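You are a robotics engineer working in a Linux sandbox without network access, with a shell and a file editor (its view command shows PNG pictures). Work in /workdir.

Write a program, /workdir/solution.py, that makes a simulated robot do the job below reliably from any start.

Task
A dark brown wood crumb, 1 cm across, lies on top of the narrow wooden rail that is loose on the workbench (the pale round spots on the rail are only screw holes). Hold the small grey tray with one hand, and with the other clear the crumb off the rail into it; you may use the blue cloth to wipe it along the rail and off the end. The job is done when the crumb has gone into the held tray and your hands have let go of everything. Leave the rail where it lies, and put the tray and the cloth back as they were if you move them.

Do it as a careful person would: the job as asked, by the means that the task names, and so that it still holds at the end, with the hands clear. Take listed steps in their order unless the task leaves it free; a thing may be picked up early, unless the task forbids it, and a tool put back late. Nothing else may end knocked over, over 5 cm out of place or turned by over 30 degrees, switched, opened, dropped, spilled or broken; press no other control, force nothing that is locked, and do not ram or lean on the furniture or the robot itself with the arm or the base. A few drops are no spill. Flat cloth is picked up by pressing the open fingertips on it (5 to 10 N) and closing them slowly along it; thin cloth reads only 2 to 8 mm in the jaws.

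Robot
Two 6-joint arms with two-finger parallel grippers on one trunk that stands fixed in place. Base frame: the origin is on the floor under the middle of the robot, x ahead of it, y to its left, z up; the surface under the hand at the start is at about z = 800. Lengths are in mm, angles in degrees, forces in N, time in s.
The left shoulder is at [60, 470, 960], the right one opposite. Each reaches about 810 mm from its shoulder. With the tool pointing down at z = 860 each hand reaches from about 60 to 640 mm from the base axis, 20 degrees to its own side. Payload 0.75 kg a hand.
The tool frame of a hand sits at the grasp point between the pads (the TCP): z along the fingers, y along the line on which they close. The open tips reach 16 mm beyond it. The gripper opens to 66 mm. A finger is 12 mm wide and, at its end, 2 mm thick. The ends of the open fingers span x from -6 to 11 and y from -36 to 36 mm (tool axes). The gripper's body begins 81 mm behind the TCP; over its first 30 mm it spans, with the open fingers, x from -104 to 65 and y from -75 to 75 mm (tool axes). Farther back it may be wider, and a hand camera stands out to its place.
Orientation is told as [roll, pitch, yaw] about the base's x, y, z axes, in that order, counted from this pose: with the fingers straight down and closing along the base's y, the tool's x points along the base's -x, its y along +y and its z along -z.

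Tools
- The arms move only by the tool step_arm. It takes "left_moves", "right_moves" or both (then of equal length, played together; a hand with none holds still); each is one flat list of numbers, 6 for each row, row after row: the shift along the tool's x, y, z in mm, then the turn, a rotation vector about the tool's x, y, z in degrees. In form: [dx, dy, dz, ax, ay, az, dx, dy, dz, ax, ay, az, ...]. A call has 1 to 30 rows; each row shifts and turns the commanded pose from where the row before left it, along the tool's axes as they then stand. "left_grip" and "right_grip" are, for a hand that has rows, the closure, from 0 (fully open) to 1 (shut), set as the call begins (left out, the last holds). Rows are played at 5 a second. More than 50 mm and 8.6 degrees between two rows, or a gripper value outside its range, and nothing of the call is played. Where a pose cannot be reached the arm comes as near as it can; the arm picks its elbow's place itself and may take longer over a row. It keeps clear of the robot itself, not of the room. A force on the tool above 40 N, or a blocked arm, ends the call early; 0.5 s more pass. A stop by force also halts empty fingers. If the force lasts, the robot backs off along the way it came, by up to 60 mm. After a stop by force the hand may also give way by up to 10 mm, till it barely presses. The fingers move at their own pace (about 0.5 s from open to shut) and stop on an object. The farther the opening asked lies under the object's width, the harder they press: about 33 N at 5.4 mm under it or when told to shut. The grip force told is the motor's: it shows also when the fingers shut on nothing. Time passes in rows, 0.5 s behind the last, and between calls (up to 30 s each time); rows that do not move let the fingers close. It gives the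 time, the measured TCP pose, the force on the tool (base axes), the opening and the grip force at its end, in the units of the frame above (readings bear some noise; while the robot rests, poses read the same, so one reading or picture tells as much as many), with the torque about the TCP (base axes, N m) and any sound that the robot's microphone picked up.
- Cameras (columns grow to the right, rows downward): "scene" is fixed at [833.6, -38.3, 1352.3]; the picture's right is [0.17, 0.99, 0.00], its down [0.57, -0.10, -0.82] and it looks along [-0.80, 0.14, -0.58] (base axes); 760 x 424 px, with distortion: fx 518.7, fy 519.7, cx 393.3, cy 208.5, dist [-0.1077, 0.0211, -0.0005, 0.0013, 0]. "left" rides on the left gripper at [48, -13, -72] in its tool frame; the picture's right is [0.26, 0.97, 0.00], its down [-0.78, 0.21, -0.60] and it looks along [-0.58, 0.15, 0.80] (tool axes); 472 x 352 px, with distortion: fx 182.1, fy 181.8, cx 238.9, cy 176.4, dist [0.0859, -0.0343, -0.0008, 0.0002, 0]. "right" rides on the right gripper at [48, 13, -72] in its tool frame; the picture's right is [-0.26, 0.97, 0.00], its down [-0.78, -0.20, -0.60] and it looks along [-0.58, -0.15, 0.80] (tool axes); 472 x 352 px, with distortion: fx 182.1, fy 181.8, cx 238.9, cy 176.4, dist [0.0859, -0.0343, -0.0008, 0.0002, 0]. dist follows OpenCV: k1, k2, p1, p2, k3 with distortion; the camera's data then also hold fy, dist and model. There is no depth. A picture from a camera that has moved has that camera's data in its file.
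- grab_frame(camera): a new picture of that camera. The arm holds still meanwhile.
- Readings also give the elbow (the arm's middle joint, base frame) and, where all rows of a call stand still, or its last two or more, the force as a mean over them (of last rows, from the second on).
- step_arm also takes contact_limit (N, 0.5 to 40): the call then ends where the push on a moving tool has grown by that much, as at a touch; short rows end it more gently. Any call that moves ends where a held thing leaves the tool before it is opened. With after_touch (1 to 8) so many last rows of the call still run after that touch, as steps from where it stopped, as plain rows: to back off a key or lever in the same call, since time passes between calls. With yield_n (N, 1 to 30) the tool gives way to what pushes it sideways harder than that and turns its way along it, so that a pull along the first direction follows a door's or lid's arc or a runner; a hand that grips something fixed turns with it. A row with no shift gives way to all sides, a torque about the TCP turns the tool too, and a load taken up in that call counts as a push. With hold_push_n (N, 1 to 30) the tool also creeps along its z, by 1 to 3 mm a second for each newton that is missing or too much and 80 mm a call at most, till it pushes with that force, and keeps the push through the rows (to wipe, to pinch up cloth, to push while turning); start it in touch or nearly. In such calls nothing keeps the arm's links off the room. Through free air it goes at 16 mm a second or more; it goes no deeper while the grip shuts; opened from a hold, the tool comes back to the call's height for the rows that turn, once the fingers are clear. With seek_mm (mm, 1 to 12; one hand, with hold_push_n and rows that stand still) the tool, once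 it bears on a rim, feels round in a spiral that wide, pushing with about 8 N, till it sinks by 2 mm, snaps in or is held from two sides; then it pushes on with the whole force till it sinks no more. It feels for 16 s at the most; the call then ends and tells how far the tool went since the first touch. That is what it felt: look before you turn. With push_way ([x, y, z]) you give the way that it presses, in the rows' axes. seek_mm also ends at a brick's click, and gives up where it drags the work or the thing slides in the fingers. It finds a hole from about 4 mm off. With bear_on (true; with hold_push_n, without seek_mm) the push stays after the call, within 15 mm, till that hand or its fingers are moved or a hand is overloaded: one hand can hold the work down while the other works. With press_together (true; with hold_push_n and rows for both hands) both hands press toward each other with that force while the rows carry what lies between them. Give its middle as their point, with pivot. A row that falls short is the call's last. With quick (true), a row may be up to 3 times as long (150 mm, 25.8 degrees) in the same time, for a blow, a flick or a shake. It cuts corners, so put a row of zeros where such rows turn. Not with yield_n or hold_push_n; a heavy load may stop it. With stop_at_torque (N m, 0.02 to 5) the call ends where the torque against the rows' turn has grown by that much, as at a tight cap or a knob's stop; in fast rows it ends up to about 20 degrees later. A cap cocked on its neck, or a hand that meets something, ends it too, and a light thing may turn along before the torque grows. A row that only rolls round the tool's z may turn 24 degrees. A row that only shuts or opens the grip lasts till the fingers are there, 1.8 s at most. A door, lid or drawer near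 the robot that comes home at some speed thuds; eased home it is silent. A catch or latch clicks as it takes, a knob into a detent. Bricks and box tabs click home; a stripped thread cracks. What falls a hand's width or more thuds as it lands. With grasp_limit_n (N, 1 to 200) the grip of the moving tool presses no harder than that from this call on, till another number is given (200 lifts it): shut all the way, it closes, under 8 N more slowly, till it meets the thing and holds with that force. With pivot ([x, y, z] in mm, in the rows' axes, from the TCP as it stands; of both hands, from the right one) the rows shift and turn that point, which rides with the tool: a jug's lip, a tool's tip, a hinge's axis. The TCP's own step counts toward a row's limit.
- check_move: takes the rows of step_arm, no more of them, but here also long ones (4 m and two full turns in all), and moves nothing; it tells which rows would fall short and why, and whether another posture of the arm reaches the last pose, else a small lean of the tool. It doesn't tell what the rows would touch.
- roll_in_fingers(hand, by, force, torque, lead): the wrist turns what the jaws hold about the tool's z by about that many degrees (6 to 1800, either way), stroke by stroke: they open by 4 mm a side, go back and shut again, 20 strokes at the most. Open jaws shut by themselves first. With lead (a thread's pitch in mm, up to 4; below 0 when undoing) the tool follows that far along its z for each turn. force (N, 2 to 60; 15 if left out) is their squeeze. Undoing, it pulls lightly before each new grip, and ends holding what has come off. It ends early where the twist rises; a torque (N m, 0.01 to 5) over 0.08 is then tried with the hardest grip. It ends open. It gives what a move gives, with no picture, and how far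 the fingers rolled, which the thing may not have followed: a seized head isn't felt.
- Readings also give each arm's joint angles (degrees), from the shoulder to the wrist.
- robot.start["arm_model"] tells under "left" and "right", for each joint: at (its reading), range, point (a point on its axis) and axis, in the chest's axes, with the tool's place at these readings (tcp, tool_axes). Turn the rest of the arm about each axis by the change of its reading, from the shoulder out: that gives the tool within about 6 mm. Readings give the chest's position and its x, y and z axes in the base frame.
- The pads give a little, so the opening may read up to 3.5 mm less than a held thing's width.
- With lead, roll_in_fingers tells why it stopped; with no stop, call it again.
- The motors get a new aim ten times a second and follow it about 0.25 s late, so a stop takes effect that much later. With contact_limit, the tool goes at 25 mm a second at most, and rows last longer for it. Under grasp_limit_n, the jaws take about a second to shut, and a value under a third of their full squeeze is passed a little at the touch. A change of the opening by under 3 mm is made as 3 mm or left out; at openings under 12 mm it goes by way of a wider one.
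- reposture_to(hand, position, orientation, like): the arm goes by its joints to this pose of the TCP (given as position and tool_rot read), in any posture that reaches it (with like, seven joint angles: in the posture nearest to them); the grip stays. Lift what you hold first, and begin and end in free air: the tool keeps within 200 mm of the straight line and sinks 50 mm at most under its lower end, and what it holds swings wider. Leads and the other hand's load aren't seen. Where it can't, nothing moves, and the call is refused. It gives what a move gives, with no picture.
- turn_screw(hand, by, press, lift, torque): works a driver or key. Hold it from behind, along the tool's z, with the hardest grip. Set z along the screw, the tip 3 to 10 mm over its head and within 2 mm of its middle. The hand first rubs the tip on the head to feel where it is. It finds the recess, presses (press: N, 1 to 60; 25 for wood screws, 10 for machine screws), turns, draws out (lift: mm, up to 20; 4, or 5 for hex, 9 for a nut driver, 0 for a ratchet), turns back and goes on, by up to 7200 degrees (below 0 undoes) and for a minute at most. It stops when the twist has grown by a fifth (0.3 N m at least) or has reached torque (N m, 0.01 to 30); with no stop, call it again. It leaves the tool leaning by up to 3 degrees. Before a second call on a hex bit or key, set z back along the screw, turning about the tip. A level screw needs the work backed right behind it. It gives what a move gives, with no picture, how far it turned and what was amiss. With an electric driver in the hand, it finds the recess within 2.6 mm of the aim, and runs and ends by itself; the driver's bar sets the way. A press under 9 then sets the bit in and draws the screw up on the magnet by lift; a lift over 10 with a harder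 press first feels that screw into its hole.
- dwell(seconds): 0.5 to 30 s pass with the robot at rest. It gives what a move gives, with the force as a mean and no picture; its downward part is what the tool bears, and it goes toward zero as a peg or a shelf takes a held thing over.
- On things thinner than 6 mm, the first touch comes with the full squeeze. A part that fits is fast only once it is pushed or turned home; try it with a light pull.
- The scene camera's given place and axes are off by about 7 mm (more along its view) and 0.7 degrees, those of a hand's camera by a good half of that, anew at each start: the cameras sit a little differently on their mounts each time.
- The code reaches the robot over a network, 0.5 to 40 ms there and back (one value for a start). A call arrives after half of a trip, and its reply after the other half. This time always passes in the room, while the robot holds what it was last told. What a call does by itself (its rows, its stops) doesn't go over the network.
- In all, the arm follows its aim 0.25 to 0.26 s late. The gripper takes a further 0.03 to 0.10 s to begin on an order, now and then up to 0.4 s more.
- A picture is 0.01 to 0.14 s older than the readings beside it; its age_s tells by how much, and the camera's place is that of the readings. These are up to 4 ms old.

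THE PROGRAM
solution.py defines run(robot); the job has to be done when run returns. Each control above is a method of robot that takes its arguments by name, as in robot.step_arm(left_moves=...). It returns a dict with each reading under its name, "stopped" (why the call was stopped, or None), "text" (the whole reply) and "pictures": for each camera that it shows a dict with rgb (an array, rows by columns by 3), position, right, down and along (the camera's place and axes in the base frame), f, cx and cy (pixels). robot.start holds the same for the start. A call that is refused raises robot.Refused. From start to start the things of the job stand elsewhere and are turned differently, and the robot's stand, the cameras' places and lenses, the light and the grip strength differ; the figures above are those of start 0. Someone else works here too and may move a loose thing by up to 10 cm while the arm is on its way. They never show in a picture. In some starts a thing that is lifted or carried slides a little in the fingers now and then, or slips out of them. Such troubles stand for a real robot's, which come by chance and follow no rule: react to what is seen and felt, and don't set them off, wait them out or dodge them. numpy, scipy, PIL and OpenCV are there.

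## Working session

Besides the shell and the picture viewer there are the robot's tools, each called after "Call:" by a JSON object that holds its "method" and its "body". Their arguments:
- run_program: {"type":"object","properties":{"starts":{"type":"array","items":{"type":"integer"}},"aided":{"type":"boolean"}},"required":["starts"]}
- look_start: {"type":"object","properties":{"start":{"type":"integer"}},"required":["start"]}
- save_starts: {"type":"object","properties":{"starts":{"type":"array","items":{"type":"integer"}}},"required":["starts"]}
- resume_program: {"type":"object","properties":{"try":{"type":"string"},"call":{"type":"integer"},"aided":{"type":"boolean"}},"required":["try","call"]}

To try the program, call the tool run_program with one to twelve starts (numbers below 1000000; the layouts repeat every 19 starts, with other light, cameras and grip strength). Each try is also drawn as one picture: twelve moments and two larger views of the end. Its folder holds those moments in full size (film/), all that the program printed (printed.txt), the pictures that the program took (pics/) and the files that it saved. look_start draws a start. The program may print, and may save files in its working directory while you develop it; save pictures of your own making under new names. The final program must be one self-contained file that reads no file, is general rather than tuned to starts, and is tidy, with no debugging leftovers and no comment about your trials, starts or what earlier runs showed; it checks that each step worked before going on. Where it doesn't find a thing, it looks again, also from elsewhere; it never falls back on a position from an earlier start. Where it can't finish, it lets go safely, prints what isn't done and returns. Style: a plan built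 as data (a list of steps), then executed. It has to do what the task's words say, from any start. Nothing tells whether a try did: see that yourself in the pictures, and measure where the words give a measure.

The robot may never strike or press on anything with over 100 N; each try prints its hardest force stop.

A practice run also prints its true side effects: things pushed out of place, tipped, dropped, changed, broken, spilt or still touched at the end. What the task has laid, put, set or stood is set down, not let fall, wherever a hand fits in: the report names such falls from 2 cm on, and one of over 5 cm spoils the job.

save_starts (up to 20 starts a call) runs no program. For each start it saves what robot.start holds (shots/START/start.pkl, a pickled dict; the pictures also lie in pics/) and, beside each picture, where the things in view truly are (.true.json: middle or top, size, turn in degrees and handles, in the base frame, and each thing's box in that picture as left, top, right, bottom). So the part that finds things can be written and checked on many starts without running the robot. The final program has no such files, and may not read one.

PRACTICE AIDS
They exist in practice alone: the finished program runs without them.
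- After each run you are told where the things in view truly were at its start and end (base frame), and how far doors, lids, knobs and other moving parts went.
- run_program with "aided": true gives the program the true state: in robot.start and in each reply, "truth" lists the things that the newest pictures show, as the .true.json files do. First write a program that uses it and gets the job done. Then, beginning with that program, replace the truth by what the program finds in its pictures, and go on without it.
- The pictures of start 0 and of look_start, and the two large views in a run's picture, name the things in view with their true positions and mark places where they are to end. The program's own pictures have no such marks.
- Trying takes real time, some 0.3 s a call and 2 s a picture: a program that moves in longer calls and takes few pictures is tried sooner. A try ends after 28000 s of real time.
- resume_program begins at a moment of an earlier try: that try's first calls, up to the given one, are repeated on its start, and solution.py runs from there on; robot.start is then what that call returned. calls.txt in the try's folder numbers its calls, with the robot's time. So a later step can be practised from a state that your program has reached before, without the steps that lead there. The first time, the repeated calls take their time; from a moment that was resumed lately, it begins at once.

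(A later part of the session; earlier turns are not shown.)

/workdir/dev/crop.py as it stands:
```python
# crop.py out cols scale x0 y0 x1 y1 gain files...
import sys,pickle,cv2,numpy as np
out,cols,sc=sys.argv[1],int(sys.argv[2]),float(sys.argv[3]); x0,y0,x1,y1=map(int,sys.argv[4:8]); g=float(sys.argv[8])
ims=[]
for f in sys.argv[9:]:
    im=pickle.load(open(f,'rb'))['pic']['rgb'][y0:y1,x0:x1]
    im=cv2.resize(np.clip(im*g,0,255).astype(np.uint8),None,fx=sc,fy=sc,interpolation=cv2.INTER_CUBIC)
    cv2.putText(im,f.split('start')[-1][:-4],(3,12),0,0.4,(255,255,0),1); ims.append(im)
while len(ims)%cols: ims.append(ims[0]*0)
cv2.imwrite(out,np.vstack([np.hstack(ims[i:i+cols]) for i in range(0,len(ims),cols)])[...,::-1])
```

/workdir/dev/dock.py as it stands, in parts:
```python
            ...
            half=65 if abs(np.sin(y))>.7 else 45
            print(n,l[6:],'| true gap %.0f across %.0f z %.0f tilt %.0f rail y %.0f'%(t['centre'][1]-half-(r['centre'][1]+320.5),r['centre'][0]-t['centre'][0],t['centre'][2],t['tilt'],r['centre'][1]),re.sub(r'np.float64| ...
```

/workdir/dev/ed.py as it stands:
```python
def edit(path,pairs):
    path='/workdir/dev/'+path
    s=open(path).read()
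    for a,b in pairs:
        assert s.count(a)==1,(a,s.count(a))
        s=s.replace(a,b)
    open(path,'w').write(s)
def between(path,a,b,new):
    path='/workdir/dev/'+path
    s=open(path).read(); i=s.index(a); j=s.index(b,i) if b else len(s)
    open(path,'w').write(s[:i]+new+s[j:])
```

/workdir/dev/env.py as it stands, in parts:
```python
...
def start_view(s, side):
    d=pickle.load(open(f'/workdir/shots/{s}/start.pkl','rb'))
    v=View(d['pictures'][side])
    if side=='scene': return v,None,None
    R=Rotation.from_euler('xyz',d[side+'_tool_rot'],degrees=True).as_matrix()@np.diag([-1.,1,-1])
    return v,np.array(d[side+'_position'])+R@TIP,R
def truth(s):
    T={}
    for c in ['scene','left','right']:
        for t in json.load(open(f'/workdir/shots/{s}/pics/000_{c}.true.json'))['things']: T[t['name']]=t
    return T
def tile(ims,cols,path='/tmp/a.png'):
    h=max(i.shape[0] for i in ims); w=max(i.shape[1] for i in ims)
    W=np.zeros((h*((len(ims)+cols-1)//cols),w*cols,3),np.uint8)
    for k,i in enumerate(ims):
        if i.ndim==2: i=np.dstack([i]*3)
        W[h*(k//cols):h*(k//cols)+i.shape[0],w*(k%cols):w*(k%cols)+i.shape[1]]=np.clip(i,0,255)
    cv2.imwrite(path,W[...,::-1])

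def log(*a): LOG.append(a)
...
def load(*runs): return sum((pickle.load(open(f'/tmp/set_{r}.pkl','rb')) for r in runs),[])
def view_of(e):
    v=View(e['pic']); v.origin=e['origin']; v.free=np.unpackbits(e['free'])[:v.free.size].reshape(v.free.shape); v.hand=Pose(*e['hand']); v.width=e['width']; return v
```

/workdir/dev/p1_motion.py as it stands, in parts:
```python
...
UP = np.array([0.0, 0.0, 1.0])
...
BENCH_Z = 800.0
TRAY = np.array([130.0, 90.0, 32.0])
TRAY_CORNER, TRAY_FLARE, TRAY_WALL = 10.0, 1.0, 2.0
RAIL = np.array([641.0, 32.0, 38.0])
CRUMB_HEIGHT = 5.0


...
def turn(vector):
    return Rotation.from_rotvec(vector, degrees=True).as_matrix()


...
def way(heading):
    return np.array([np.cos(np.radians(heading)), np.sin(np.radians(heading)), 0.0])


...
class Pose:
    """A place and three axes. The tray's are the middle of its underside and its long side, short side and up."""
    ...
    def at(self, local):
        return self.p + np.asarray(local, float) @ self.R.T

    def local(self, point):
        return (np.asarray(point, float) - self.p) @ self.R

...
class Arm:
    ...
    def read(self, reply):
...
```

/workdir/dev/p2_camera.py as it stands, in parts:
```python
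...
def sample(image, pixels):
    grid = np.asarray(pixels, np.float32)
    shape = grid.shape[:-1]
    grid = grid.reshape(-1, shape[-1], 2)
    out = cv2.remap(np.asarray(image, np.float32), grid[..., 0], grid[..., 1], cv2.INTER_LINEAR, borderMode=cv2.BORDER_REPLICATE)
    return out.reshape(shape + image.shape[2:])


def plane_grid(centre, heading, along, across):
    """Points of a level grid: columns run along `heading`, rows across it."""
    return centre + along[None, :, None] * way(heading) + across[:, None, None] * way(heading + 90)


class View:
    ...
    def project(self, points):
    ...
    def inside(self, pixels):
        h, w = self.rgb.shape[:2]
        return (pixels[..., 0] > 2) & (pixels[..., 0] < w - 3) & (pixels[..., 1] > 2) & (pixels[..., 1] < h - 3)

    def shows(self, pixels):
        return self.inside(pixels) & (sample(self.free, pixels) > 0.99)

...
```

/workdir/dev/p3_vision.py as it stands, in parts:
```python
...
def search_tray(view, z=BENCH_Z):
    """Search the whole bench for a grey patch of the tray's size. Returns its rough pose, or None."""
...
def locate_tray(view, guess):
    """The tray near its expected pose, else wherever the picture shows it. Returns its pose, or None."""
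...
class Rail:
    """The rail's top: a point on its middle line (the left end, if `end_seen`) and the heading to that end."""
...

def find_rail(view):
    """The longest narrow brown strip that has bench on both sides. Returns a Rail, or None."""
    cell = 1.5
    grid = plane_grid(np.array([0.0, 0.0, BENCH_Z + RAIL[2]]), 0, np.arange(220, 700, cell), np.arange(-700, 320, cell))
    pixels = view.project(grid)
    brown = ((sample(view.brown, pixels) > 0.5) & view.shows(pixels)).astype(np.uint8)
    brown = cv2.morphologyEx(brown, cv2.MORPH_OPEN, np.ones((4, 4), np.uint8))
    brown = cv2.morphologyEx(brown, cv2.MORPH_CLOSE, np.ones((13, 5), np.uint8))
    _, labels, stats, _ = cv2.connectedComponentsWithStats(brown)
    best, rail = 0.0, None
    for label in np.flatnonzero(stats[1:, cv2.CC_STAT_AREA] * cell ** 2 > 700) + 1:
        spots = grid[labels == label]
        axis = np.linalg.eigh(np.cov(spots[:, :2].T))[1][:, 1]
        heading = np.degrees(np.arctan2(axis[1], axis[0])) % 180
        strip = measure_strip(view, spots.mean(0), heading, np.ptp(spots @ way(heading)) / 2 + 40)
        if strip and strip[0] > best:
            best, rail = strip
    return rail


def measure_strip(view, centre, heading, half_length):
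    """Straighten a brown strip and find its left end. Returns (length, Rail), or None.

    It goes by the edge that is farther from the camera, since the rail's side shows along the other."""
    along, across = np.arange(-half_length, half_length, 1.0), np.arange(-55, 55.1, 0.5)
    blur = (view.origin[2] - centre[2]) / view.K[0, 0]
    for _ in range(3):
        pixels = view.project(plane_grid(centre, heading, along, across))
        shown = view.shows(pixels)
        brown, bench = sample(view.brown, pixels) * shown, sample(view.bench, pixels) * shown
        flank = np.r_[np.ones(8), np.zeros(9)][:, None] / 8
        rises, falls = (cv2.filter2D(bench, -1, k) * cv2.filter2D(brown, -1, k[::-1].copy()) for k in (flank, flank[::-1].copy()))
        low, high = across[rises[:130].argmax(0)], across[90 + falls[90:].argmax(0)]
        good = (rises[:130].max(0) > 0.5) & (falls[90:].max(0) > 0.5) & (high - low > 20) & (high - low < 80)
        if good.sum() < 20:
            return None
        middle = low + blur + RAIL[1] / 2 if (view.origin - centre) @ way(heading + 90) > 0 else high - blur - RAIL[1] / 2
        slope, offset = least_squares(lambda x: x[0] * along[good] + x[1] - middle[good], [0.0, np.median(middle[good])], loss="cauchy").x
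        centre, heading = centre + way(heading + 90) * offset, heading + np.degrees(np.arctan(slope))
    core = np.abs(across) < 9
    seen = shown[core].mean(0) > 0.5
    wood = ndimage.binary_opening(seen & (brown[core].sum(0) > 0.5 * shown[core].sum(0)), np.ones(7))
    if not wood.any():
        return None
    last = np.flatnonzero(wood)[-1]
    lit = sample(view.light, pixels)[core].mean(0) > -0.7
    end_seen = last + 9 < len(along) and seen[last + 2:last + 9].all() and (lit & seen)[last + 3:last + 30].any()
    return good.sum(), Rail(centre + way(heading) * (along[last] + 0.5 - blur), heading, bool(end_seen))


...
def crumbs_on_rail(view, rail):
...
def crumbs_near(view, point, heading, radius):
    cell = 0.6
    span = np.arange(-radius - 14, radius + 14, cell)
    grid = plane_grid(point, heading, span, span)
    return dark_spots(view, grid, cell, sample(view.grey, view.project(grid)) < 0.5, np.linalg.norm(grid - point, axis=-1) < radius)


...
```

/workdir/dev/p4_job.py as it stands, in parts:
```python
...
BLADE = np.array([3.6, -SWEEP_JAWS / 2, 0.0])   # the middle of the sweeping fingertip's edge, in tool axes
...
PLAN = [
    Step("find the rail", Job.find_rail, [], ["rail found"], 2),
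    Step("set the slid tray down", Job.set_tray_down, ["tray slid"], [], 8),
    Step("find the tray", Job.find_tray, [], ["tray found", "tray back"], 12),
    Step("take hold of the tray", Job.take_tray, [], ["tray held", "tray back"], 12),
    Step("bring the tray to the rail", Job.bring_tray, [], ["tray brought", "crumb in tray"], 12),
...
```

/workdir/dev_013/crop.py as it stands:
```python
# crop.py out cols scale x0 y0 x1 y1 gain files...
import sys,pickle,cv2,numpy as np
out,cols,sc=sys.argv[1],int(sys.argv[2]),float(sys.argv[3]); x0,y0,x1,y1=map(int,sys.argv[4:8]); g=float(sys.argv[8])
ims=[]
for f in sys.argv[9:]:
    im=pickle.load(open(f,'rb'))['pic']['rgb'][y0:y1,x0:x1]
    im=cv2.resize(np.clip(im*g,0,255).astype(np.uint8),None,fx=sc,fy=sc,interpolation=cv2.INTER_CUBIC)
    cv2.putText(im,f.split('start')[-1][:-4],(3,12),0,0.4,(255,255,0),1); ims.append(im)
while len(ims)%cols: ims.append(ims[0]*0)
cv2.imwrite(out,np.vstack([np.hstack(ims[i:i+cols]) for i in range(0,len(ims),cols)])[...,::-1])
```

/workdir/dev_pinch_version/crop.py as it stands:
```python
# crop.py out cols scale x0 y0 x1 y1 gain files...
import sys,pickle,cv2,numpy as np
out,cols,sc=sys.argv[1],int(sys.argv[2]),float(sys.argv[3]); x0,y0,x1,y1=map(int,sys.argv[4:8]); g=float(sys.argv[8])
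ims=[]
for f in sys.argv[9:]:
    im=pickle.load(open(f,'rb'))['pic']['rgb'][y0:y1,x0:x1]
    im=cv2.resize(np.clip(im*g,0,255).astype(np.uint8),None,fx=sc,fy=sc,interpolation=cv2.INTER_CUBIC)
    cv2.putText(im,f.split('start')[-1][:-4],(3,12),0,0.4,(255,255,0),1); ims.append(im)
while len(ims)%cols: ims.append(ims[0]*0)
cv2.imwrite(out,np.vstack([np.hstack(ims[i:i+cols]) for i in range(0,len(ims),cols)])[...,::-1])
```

View /tmp/a.png

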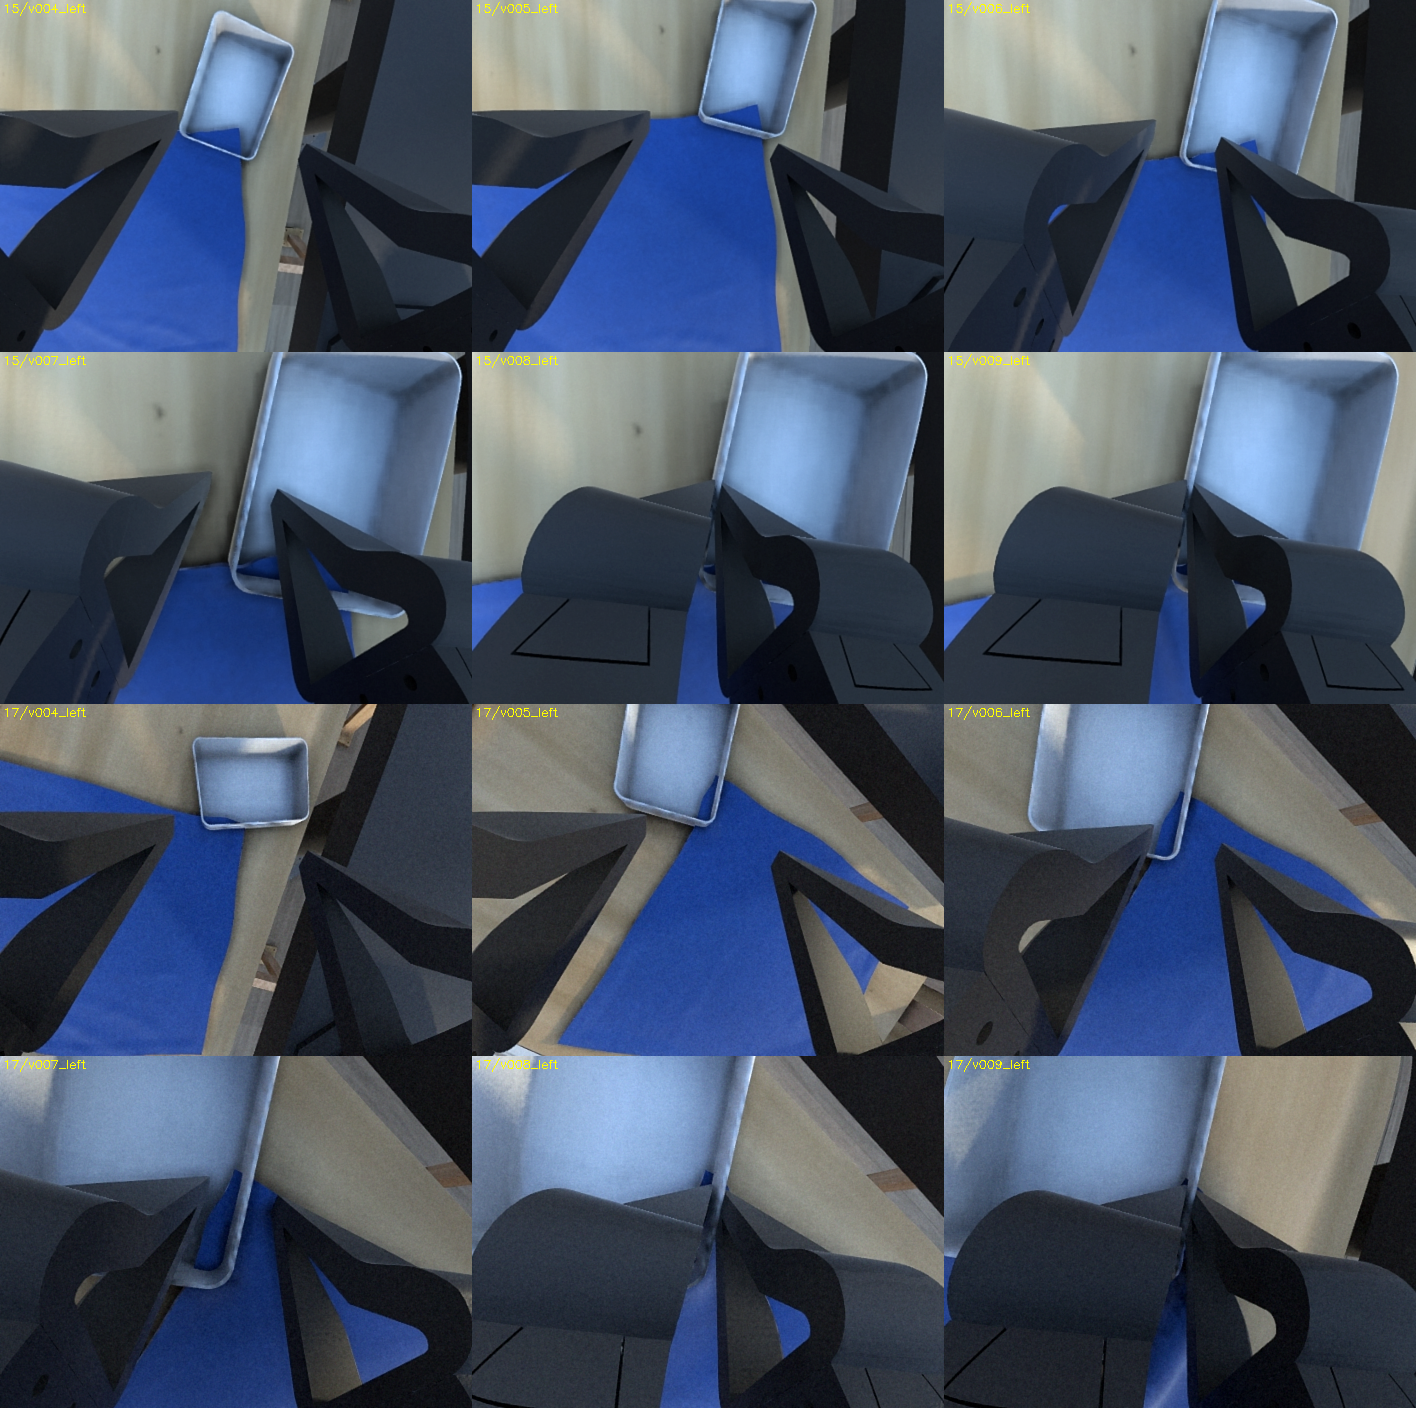

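```bash
cd /workdir; ls shots; cat > /tmp/c.py <<'EOF'
exec(open('/workdir/dev/env.py').read())
for s in sorted(map(int,os.listdir('/workdir/shots'))):
    T=truth(s)
    t=T.get('screw tray'); c=T.get('microfibre cloth')
    if not t or not c: print(s,'missing',bool(t),bool(c)); continue
    P=Pose(t['centre'],turn(UP*t['yaw']))
    k=[v for kk,v in c.items() if 'corner' in kk][0]
    k=np.array(k); pts=np.vstack([np.linspace(k[i],k[(i+1)%4],200) for i in range(4)])
    l=np.abs(P.local(pts)[:,:2])-TRAY[:2]/2
    d=np.linalg.norm(np.maximum(l,0),axis=1)+np.minimum(l.max(1),0)
    print(s,t['centre'],t['yaw'],'corner',k[3],'dist %.0f'%d.min())
EOF
python3 /tmp/c.py; cat shots/15/pics/000_left.true.json | head -c 1500
```

```text
0
1
10
11
12
13
14
15
16
17
18
19
2
3
4
5
6
7
8
9
0 [367.0, 100.0, 816.0] -166.0 corner [593. 577. 803.] dist 72
1 [410.0, 134.0, 816.0] 152.0 corner [593. 577. 803.] dist 22
2 [526.0, 69.0, 816.0] -142.0 corner [593. 527. 803.] dist 52
3 [345.0, 69.0, 816.0] 6.0 corner [643. 577. 803.] dist 103
4 [286.0, 102.0, 816.0] 39.0 corner [593. 577. 803.] dist 43
5 [312.0, 17.0, 816.0] 24.0 corner [593. 577. 803.] dist 139
6 [567.0, 106.0, 816.0] -83.0 corner [643. 577. 803.] dist 70
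7 [381.0, 132.0, 816.0] -49.0 corner [593. 577. 803.] dist 16
8 [430.0, 104.0, 816.0] -93.0 corner [593. 577. 803.] dist 57
9 [364.0, 63.0, 816.0] -53.0 corner [643. 527. 803.] dist 28
10 [504.0, 97.0, 816.0] 3.0 corner [643. 577. 803.] dist 89
11 [309.0, 93.0, 816.0] -43.0 corner [593. 577. 803.] dist 55
12 [305.0, 153.0, 816.0] -162.0 corner [593. 577. 803.] dist 8
13 [565.0, 155.0, 816.0] -156.0 corner [643. 577. 803.] dist 24
14 [511.0, 113.0, 816.0] 44.0 corner [593. 577. 803.] dist 53
15 [328.0, 136.0, 816.0] -102.0 corner [593. 527. 803.] dist -32
16 [368.0, 105.0, 816.0] -19.0 corner [593. 577. 803.] dist 52
17 [323.0, 132.0, 816.0] 24.0 corner [593. 527. 803.] dist -18
18 [365.0, 78.0, 816.0] -129.0 corner [643. 527. 803.] dist 14
19 [367.0, 100.0, 816.0] -166.0 corner [593. 577. 803.] dist 72
{"time_s": 0.0, "things": [{"name": "screw tray", "centre": [328.0, 136.0, 816.0], "size": [130.0, 90.0, 32.0], "yaw": -102.0, "tilt": 0, "foot_top_z": [800.0, 832.0], "box": [106, -20, 217, 85]}, {"name": "bung chip", "centre": [420.0, -80.0, 840.0], "size": [9.0, 6.0, 5.0], "yaw": 90.0, "tilt": 0, "foot_top_z": [838.0, 843.0], "box": [-1, 70, 8, 76]}, {"name": "microfibre cloth", "centre": [449.0, 350.0, 803.0], "corners": [[272.0, 488.0, 804.0], [318.0, 170.0, 807.0], [637.0, 206.0, 804.0], [593.0, 527.0, 803.0]], "top_z": 808.0, "own_corners": [[637.0, 206.0, 804.0], [593.0, 527.0, 803.0], [272.0, 488.0, 804.0], [318.0, 170.0, 807.0]], "lies_open": 1.0, "box": [189, 24, 400, 192]}, {"name": "aft toe rail", "centre": [420.0, -350.0, 819.0], "size": [641.0, 32.0, 38.0], "yaw": 90.0, "tilt": 0, "foot_top_z": [800.0, 838.0], "box": [-19, 47, 63, 91]}, {"name": "flat pry bar", "centre": [625.0, -181.0, 812.0], "size": [298.0, 40.0, 24.0], "yaw": 90.0, "tilt": 0, "foot_top_z":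 [800.0, 824.0], "box": [79, 174, 95, 183]}, {"name": "spare pack release button", "centre": [473.0, -440.0, 825.0], "moves": "slides", "axis": [1.0, 0.0, 0.0], "now": -0.0, "shut_open": [0.0, 4.0]}, {"name": "toe rail screw", "centre": [688.0, 12.0, 807.0], "size": [10.0, 10.0, 48.0], "yaw": 90.0, "tilt": 0, "foot_top_z": [783.0, 830.0]}, {"name": "toe rail screw", "centre": [688.0, 243.0, 807.0], "size": [10.0, 10.0, 48.0], "yaw": 90.0, "tilt": 0, "foot_top_z": [783.0, 830.0], "box": [210, 204, 213, 214]
```

```bash
cd /workdir && python3 dev/crop.py /tmp/a.png 3 2.5 140 50 330 210 1.5 runs/016_start3/v0{17,19,20,21,23,25}_right.pkl; sed 's/[()]//g; s/  */ /g; s/\[ /[/g' runs/016_start3/log.txt | awk '/LOOK 20 /,/LOOK 26 /' | cut -c1-140 | grep -v held
```

```text
LOOK 20 right tray [475, 66, 816] 0 0 chip [476, -81, 841] -46 91
near [0.62, [2.6, -3.4, 0. ]]
glide right [485.3 -82.8 858.1] err [-0.8 1.1 0.3]
glide right [485.3 -82.8 854.1] err [-0.5 1.1 -0.1]
glide right [485.3 -82.8 852.1] err [-0.9 0.6 0.4]
glide right [485.3 -82.8 850.1] err [-0.2 1.1 2.5]
glide right [485.3 -82.8 848.1] err [0.2 1.5 4.5]
glide right [485.3 -82.8 846.1] err [0.7 2. 6.3]
glide right [485.3 -82.8 851.1] err [0.8 1.9 1.2]
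LOOK 21 right tray [475, 66, 816] 0 0 chip [476, -81, 841] -46 91
near [0.75, [0.4, -0.2, -0. ]]
TOUCH [-3.2 9.1 1.2] back 112.7 across -8.0
line up 2.7 0.0
glide right [483.2 -82.8 851.1] err [2. 1.3 1.7]
line up 1.8 0.5
glide right [481.7 -82.7 851.1] err [1.9 1.1 1.6]
line up 0.3 0.4
LOOK 22 left tray [475, 66, 816] 0 0 chip [476, -81, 841] -46 91
in hand True width 1.9 [63.2 7.8 4.7] lean 30.2
glide right [482.5 -54.8 851.1] err [0.9 -1.7 1.9]
glide right [482.3 -63.8 851.1] err [-1. 1.6 1.9]
LOOK 23 right tray [475, 66, 816] 0 0 chip [483, -65, 840] -30 23
near [0.76, [4.3, -1.7, 0. ]]
TOUCH [6.3 6.9 0.5] back 96.1 across -11.6
line up -7.3 0.7
glide right [488.1 -64. 850.9] err [-2.5 1.6 1.7]
line up -3.0 0.3
glide right [490.5 -64.1 850.9] err [-2.7 2. 1.9]
line up -0.8 0.5
LOOK 24 left tray [475, 66, 816] 0 0 chip [483, -65, 840] -30 23
in hand True width 1.9 [63.1 7.5 4.4] lean 30.0
glide right [491.2 -39.4 850.9] err [2.2 -2.3 2.2]
glide right [491. -48.4 850.9] err [0.5 1.5 2.1]
LOOK 25 right tray [475, 65, 816] 0 0
near [0.12, [-6.3, -14.1, 0. ], 0.12, [-1.8, -4.2, -0. ]]
SETBACK the crumb has moved
LOOK 26 left tray [475, 65, 816] 0 0
```

View /tmp/a.png

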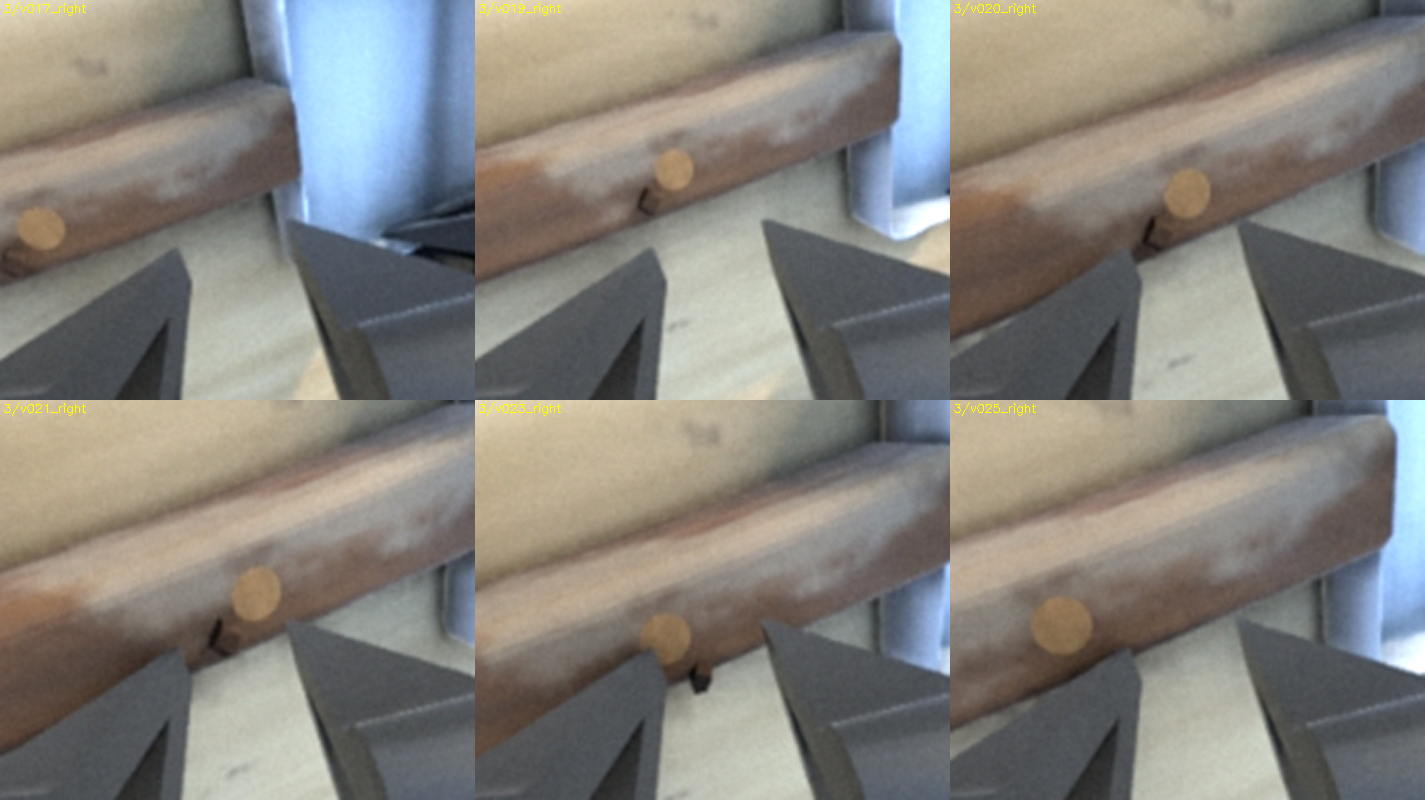

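```bash
cd /workdir && python3 dev/crop.py /tmp/a.png 3 2.5 170 0 360 140 1.5 runs/016_start3/v0{09,16,33}_left.pkl runs/016_start16/v009_left.pkl runs/016_start18/v009_left.pkl runs/016_start4/v009_left.pkl; python3 dev/crop.py /tmp/b.png 3 1 0 0 472 352 1.4 runs/016_start3/v0{29,31,36,37,41,42}_right.pkl; python3 -c "
import cv2,numpy as np
a=cv2.imread('/tmp/a.png');b=cv2.imread('/tmp/b.png');w=min(a.shape[1],b.shape[1]);cv2.imwrite('/tmp/a.png',np.vstack([a[:,:w],b[:,:w]]))"
```

```text
(no output)
```

View /tmp/a.png

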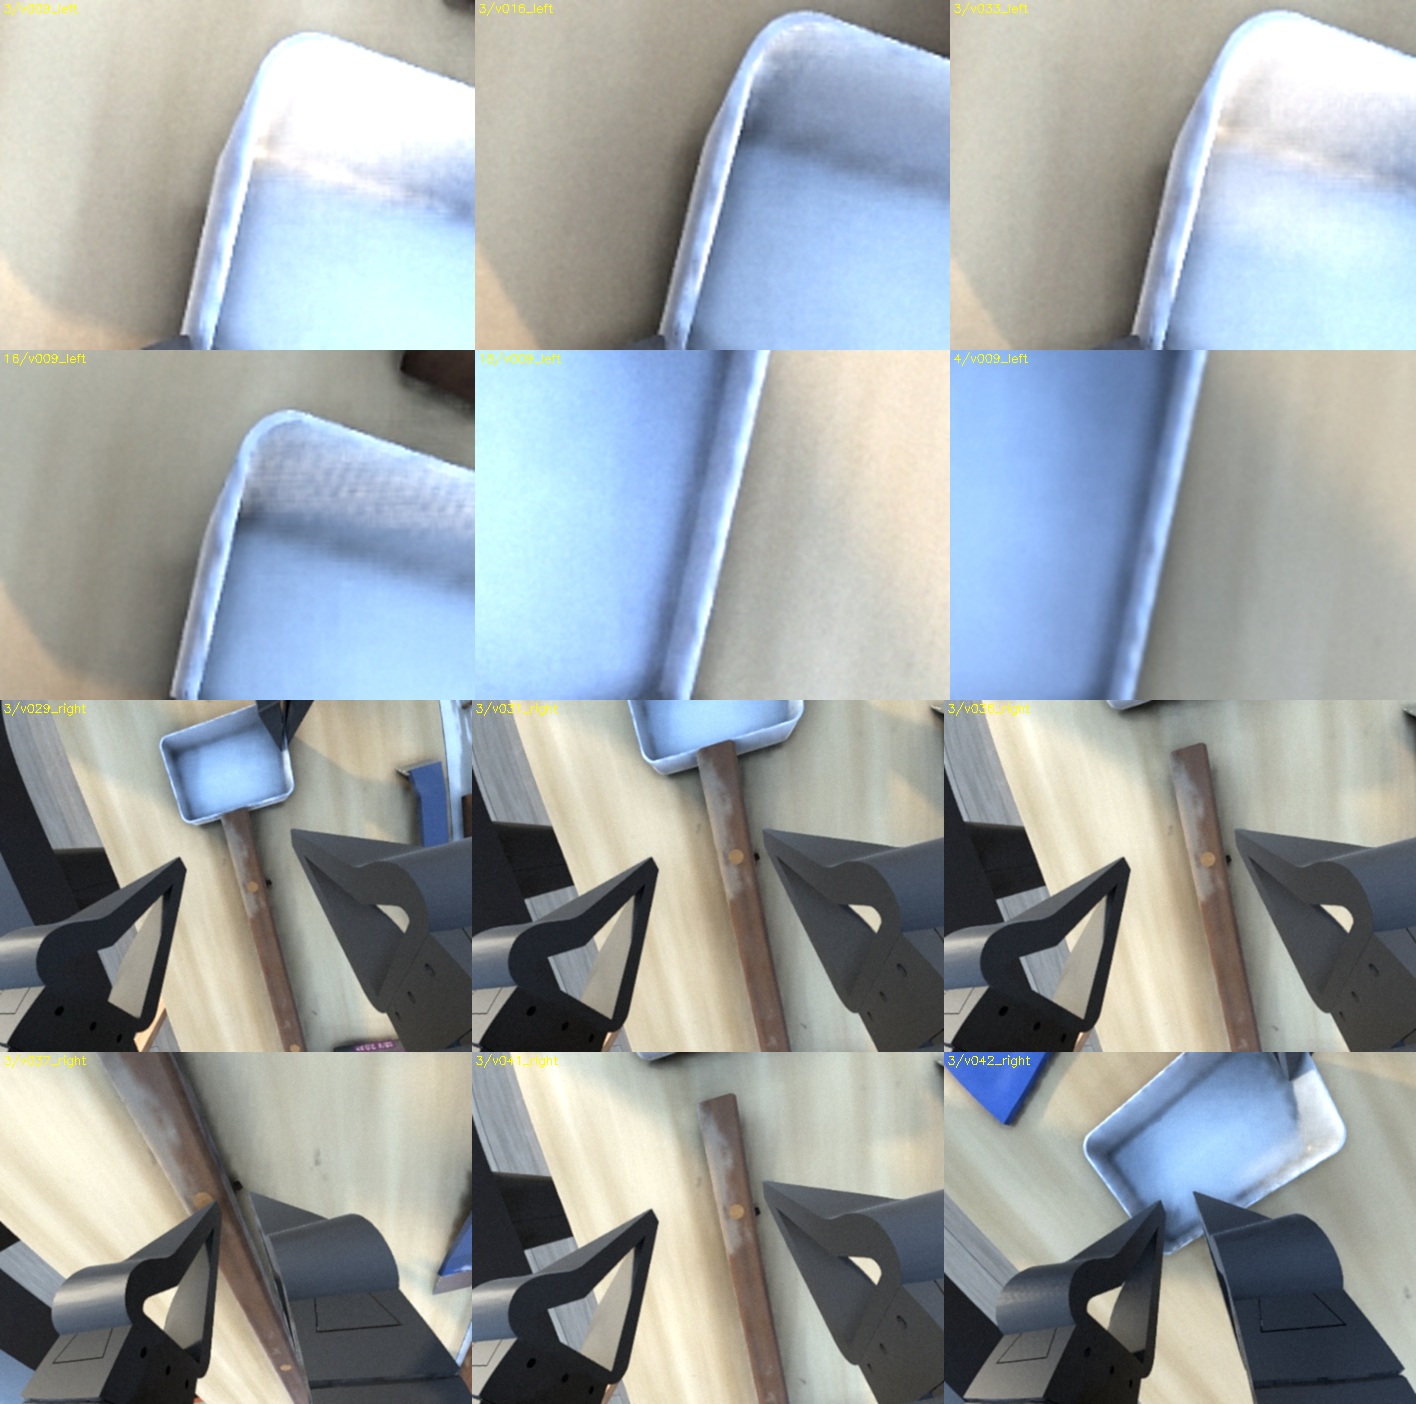

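```bash
cd /workdir && cat > /tmp/c.py <<'EOF'
exec(open('/workdir/dev/env.py').read())
ims=[]
for s in range(19):
    T=truth(s); r=T['aft toe rail']; e=np.array([r['centre'][0],r['centre'][1]+320.5,819.])
    for side in ('scene','left'):
        v,_,_=start_view(s,side)
        if v.origin[1]<e[1]+150: continue
        xs=np.arange(-40,40,0.25); zs=np.arange(35,-35,-0.25)
        g=e+xs[None,:,None]*np.array([1,0,0])+zs[:,None,None]*UP
        px=v.project(g)
        if not v.inside(px).all(): continue
        im=np.clip(sample(v.rgb,px)*1.6,0,255).astype(np.uint8).copy()
        cv2.putText(im,f'{s} {side} {np.linalg.norm(v.origin-e)/v.K[0,0]:.1f}',(3,12),0,0.45,(255,255,0),1)
        ims.append((np.linalg.norm(v.origin-e)/v.K[0,0],im))
ims.sort(key=lambda a:a[0])
tile([i for _,i in ims[:8]],4)
EOF
python3 /tmp/c.py
```

```text
(no output)
```

View /tmp/a.png

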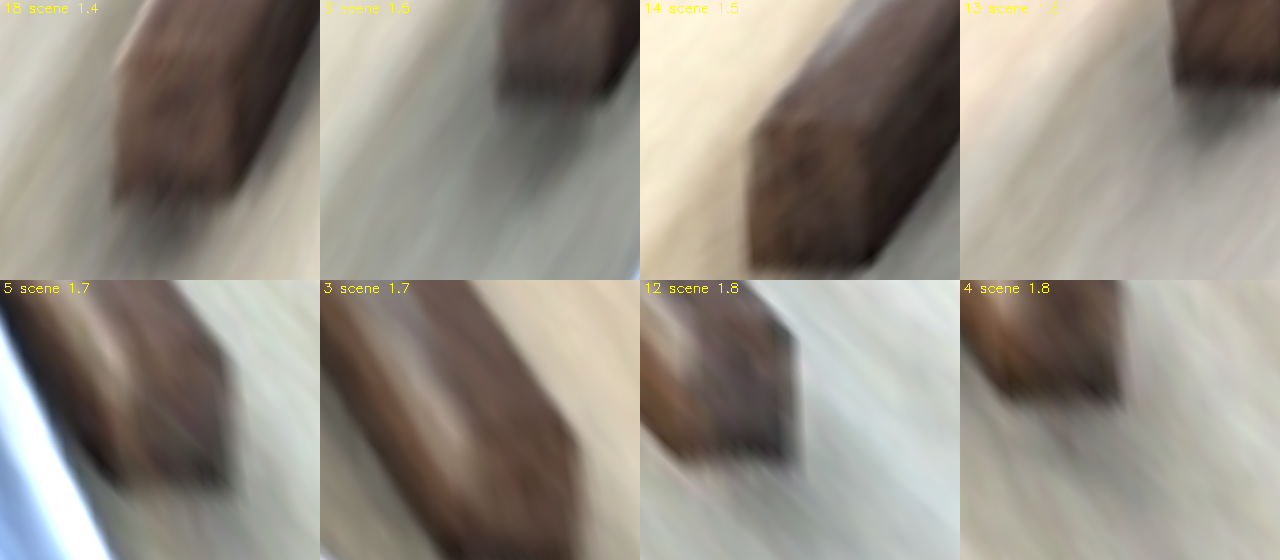

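```bash
cd /workdir && cat dev/mkset.py; python3 dev/mkset.py 016; cat > dev/pushes.py <<'EOF'
import sys,glob,re
for pat in sys.argv[1:]:
  for d in sorted(glob.glob(f'/workdir/runs/{pat}')):
    out=[];last=None
    for l in open(d+'/log.txt'):
        m=re.search(r'LOOK \d+ right.*chip \[(\d+), (-?\d+), (\d+)\] (-?\d+) (\d+)',l)
        if m: last=tuple(map(int,m.groups()))
        m=re.search(r'TOUCH.*back (\S+) across (\S+)',l)
        if m and last: out.append('%d,%d(%d/%d)a%.0f'%(last[0]%50-20,last[1],last[3],last[4],-float(m.group(2))))
        if 'SETBACK' in l and 'crumb' in l: out.append('X')
    print(d.split('/')[-1].replace('_start',':'),' '.join(out[:9]))
EOF
python3 dev/pushes.py '014*' '015*' '016*'
```

```text
# cache of calibrated views with truth: /tmp/set_RUN.pkl
exec(open('/workdir/dev/env.py').read())
from multiprocessing import Pool
def one(d0):
    s=int(d0.split('start')[1]); out=[]
    if not os.path.exists(f'/workdir/shots/{s}/start.pkl'): return out
    cams=rig(s)
    for f in sorted(glob.glob(d0+'/v*.pkl'))[:42]:
        d=pickle.load(open(f,'rb')); v=feed(cams[d['side']],d)
        out.append(dict(f=f[14:-4],side=d['side'],pic=d['pic'],origin=v.origin,free=np.packbits(v.free),hand=(v.hand.p,v.hand.R),width=v.width,T={t['name']:t for t in d['truth'] or []}))
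    return out
for run in sys.argv[1:]:
    with Pool(8) as p: pickle.dump(sum(p.map(one,sorted(glob.glob(f'/workdir/runs/{run}_start*'))),[]),open(f'/tmp/set_{run}.pkl','wb'))
014:1 1,-33(90/0)a3 1,-23(82/0)a3 0,-11(85/0)a3
014:10 7,-62(88/0)a4 8,-53(86/0)a3 8,-41(92/0)a4
014:11 0,-30(90/0)a3 0,-21(92/0)a3 1,-12(79/0)a4 1,-3(82/0)a5
014:13 3,-38(89/0)a-0 3,-28(85/0)a-2 3,-1(84/0)a-2
014:8 1,-31(90/0)a0 0,-21(88/0)a-1 -1,3(90/0)a-1
014:9 
015:0 0,-30(90/0)a1 -1,-14(93/0)a-0 -2,1(104/0)a-1
015:10 0,-30(90/0)a2 0,-15(88/0)a1
015:12 0,-30(90/0)a2 -1,-12(85/0)a2 -1,4(89/0)a2
015:13 1,-31(90/0)a3 2,-13(88/0)a-0 2,6(95/0)a-2
015:14 0,-30(90/0)a2 -1,-14(91/0)a3 -1,4(93/0)a5
015:2 0,-80(90/0)a1 1,-64(83/0)a2 1,-50(80/0)a1
015:3 
015:4 1,-31(90/0)a2 1,-14(86/0)a-1 -2,-1(102/0)a-6
015:7 0,-30(90/0)a2 -2,-14(103/0)a2 -3,2(111/0)a1
015:9 1,-82(90/0)a3 1,-63(87/0)a0 0,-45(85/0)a-2
016:15 0,-80(90/0)a2 -1,-62(102/0)a1 -2,-46(110/0)a2
016:16 0,-30(90/0)a1 -1,-16(86/0)a2 -1,-1(85/0)a3
016:17 0,-80(90/0)a2 0,-63(85/0)a1 0,-47(84/0)a1
016:18 0,-80(90/0)a2 0,-63(84/0)a0 1,-46(75/0)a0
016:3 X 6,-81(-46/91)a8 13,-65(-30/23)a12 X X X X X X
016:4 1,-31(90/0)a2 1,-16(94/0)a-0 1,0(101/0)a-2
```

```bash
cd /workdir
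cat > /tmp/c.py <<'EOF'
exec(open('/workdir/dev/env.py').read())
S=load('013','014','015','016')
ims=[]
for e in S:
    if not e['f'].endswith('v004_left'): continue
    v=view_of(e); r=search_tray(v); t=r and locate_tray(v,r)
    if not t: print(e['f'],'none'); continue
    local=plane_grid(UP*5,0,np.arange(-100,100.),np.arange(-80,80.))
    px=v.project(t.at(local)); b=sample(v.blue,px); sh=v.shows(px)
    l=np.abs(local[...,:2])-(TRAY[:2]/2-TRAY_CORNER)
    d=np.linalg.norm(np.maximum(l,0),axis=-1)+np.minimum(l.max(-1),0)-TRAY_CORNER
    c=(b>1.15)&sh
    print(e['f'],'cloth blue',np.percentile(b[c],[10,50]).round(2) if c.sum()>30 else '', 'tray blue99 %.2f'%np.percentile(b[d<-3],99), 'mindist', np.sort(d[c])[[0,10]].round(0) if c.sum()>10 else None)
    if c.sum()>10 and d[c].min()<20:
        im=np.clip(sample(v.rgb,px)*1.2,0,255); im[np.abs(d)<0.5]=(255,255,0); im[c]=0.5*im[c]+(120,0,0)
        ims.append(cv2.resize(im,None,fx=1.7,fy=1.7))
tile(ims,4)
EOF
python3 /tmp/c.py
```

```text
013_start10/v004_left cloth blue  tray blue99 0.61 mindist None
013_start5/v004_left cloth blue  tray blue99 0.57 mindist None
013_start6/v004_left cloth blue  tray blue99 0.62 mindist None
013_start8/v004_left cloth blue  tray blue99 0.62 mindist None
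014_start1/v004_left cloth blue [1.3 1.5] tray blue99 0.62 mindist [34. 35.]
014_start10/v004_left cloth blue  tray blue99 0.62 mindist None
014_start11/v004_left cloth blue  tray blue99 0.58 mindist None
014_start13/v004_left cloth blue [1.3 1.4] tray blue99 0.61 mindist [33. 34.]
014_start8/v004_left cloth blue  tray blue99 0.62 mindist None
014_start9/v004_left cloth blue [1.3 1.6] tray blue99 0.59 mindist [33. 35.]
015_start0/v004_left cloth blue  tray blue99 0.59 mindist None
015_start10/v004_left cloth blue  tray blue99 0.61 mindist None
015_start12/v004_left cloth blue [1.4 1.6] tray blue99 0.59 mindist [13. 14.]
015_start13/v004_left cloth blue [1.3 1.4] tray blue99 0.61 mindist [33. 34.]
015_start14/v004_left cloth blue  tray blue99 0.61 mindist None
015_start2/v004_left cloth blue  tray blue99 0.62 mindist None
015_start3/v004_left cloth blue  tray blue99 0.59 mindist None
015_start4/v004_left cloth blue  tray blue99 0.58 mindist None
015_start7/v004_left cloth blue [1.4 1.5] tray blue99 0.61 mindist [24. 25.]
015_start9/v004_left cloth blue [1.3 1.6] tray blue99 0.59 mindist [33. 35.]
016_start15/v004_left cloth blue [1.5 1.6] tray blue99 1.68 mindist [-32. -30.]
016_start16/v004_left cloth blue  tray blue99 0.60 mindist None
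016_start17/v004_left cloth blue [1.5 1.6] tray blue99 1.50 mindist [-15. -14.]
016_start18/v004_left cloth blue [1.4 1.6] tray blue99 0.59 mindist [18. 19.]
016_start3/v004_left cloth blue  tray blue99 0.59 mindist None
016_start4/v004_left cloth blue  tray blue99 0.58 mindist None
```

View /tmp/a.png

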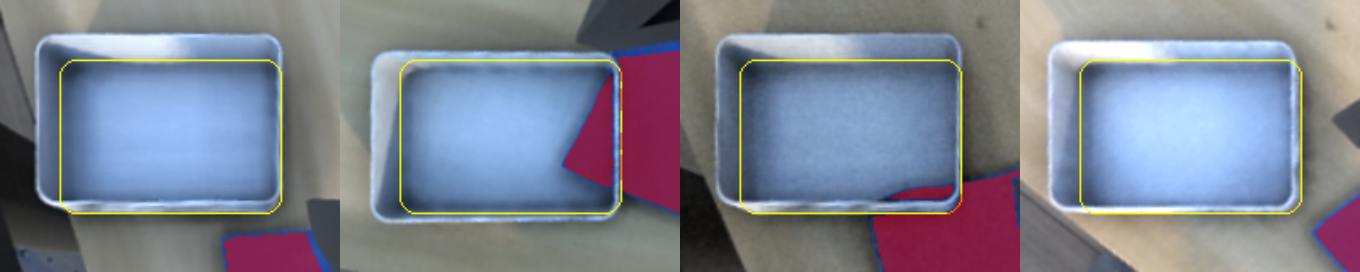

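```bash
cd /workdir && cat > /tmp/e2.py <<'EOF'
exec(open('/workdir/dev/ed.py').read())
edit('p1_motion.py',[('RAIL = np.array([641.0, 32.0, 38.0])\n','RAIL = np.array([641.0, 32.0, 38.0])\nRAIL_TOP_WIDTH = 27.0\n')])
edit('p3_vision.py',[('def find_rail(view):','def find_rail(view, z=BENCH_Z + RAIL[2]):'),
('''np.array([0.0, 0.0, BENCH_Z + RAIL[2]]), 0, np.arange(220''','''np.array([0.0, 0.0, z]), 0, np.arange(220'''),
('''        middle = low + blur + RAIL[1] / 2 if (view.origin - centre) @ way(heading + 90) > 0 else high - blur - RAIL[1] / 2
''','''        inset = blur + RAIL_TOP_WIDTH / 2
        middle = low + inset if (view.origin - centre) @ way(heading + 90) > 0 else high - inset
''')])
EOF
python3 /tmp/e2.py; cat > /tmp/c.py <<'EOF'
exec(open('/workdir/dev/env.py').read())
from multiprocessing import Pool
S=[e for e in load('014','015','016') if e['side']=='right' and 'bung chip' in e['T'] and e['T']['bung chip']['centre'][2]>836 and 'aft toe rail' in e['T']]
def one(e):
    v=view_of(e); h=v.hand.at(BLADE)[2]-838
    kind='look' if e['width']>60 else 'hover' if h>38 else 'low' if h>11 else 'touch'
    r=find_rail(v, 838+h-1.3) if kind=='touch' else find_rail(v)
    if not r: return kind,e['f'],None,None,None
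    c=crumbs_on_rail(v,r)
    if not c: return kind,e['f'],None,None,r.end_seen
    tr=e['T']['aft toe rail']; R=Rail(np.array(tr['centre'])+way(tr['yaw'])*320.5,tr['yaw'],True); tb,ta=R.local(np.array(e['T']['bung chip']['centre']))
    b,a=r.local(c[0][1])
    return kind,e['f'],b-tb,a-ta,r.end_seen,c[0][0],r.heading-90,h
with Pool(8) as p: out=p.map(one,S)
for k in('look','hover','low','touch'):
    o=[x for x in out if x[0]==k]; g=[x for x in o if x[2] is not None and x[4] and abs(x[2])<15]
    A=np.array([[x[2],x[3],x[6]] for x in g])
    print(k,len(o),len(g),'mean',A.mean(0).round(1),'sd',A.std(0).round(1),'min',A.min(0).round(1),'max',A.max(0).round(1))
    if k!='look': print([ (x[1][:-6],None if x[2] is None else round(x[2]),x[4]) for x in o if x not in g])
EOF
python3 /tmp/c.py | sed 's/np.float64//g'
```

```text
look 218 216 mean [ 0.5 -0.5 -1.7] sd [2.  1.3 2.7] min [-4.4 -3.7 -6.8] max [6.1 3.8 5.3]
hover 20 19 mean [ 0.4  0.7 -1.5] sd [3.5 1.1 4. ] min [-5.3 -3.2 -8.3] max [10.2  2.5  4.8]
[('015_start14/v016', -38, True)]
low 19 18 mean [ 0.5  0.9 -0.9] sd [3.9 3.4 4.6] min [-5.9 -2.1 -8.5] max [ 7.7 14.6  6.6]
[('016_start3/v020', 16, True)]
touch 55 28 mean [ 1.5  0.8 -2.5] sd [3.2 3.  7. ] min [ -2.8  -2.4 -30.9] max [11.3 14.5  6.8]
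[('014_start1/v024', None, None), ('014_start11/v023', None, None), ('014_start11/v025', None, None), ('014_start13/v031', None, None), ('014_start13/v033', None, None), ('014_start8/v023', None, None), ('015_start0/v028', None, None), ('015_start0/v030', None, None), ('015_start10/v020', -14, False), ('015_start12/v022', None, None), ('015_start13/v021', None, None), ('015_start13/v023', None, None), ('015_start14/v020', -16, False), ('015_start14/v022', None, None), ('015_start2/v022', None, None), ('015_start4/v042', None, None), ('015_start7/v018', -22, True), ('015_start7/v020', 19, True), ('015_start7/v022', 31, True), ('015_start9/v023', None, None), ('016_start15/v020', -12, False), ('016_start15/v022', None, None), ('016_start16/v022', None, None), ('016_start17/v019', None, None), ('016_start17/v021', None, None), ('016_start18/v022', None, None), ('016_start4/v023', None, None)]
```

```bash
cd /workdir && cat > /tmp/c.py <<'EOF'
exec(open('/workdir/dev/env.py').read())
from multiprocessing import Pool
S=[e for e in load('014','015','016') if e['side']=='right' and 'bung chip' in e['T'] and e['T']['bung chip']['centre'][2]>836 and 'aft toe rail' in e['T'] and e['width']<60]
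def rail_beside(view, rail, point):
    back = rail.local(point)[0]
    across = np.arange(-26, 0, 0.5)
    pixels = view.project(plane_grid(rail.at(back), rail.heading, np.arange(-8, min(back - 3, 16)), across))
    shown = view.shows(pixels)
    off = (sample(view.bench | view.grey, pixels) > 0.5) & shown
    on = (sample(view.brown, pixels) > 0.5) & shown
    return across, off, on, sample(view.rgb,pixels)
def one(e):
    v=view_of(e); h=v.hand.at(BLADE)[2]-838
    if h>11: return
    tr=e['T']['aft toe rail']; R=Rail(np.array(tr['centre'])+way(tr['yaw'])*320.5,tr['yaw'],True); tb,ta=R.local(np.array(e['T']['bung chip']['centre']))
    hd=v.hand.heading-90; g=v.hand.at(BLADE)+way(hd)*11+UP*1.2
    c=crumbs_near(v,g,hd,14.)
    if not c or c[0][0]<.18: return
    c=c[0][1]
    r=Rail(c+way(hd)*tb-UP*2.5,hd,True)
    across,off,on,rgb=rail_beside(v,r,c)
    n=6
    fit=[(off[i-n:i].sum(0)*on[i:i+n].sum(0)).sum()/n/n for i in range(n,len(across)-n)]
    i=int(np.argmax(fit))+n
    im=np.clip(rgb*1.4,0,255); im[i]=(255,255,0)
    return e['f'][:-6], -(across[i]+0.6+13.5)-ta, max(fit), cv2.resize(im,None,fx=4,fy=2)
with Pool(8) as p: out=[o for o in p.map(one,S) if o]
A=np.array([o[1] for o in out]); print(len(A),A.mean().round(1),A.std().round(1),np.sort(A).round(1)); print(np.sort([o[2] for o in out]).round())
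tile([o[3] for o in out],14)
EOF
python3 /tmp/c.py | sed 's/np.float64//g'
```

```text
55 -0.0 1.0 [-2.3 -1.6 -1.6 -1.5 -1.5 -1.1 -1.1 -1.1 -1.1 -1.1 -1.1 -0.6 -0.6 -0.6 -0.6 -0.6 -0.6 -0.6 -0.6 -0.6 -0.6 -0.6 -0.6 -0.1 -0.1 -0.1 -0.1 -0.1 -0.1 -0.1 -0.1 -0.1 -0.1  0.4  0.4  0.4  0.4  0.4  0.4  0.4  0.4  0.9  0.9
  0.9  0.9  0.9  0.9  0.9  1.4  1.4  1.4  1.4  1.4  1.9  2.4]
[ 3. 10. 11. 12. 12. 12. 13. 13. 14. 14. 14. 15. 15. 16. 16. 16. 17. 17. 18. 18. 18. 18. 19. 19. 19. 19. 19. 19. 19. 20. 20. 20. 20. 20. 20. 20. 20. 20. 20. 20. 21. 21. 21. 21. 21. 22. 22. 22. 22. 22. 22. 22. 22. 23.
 23.]
```

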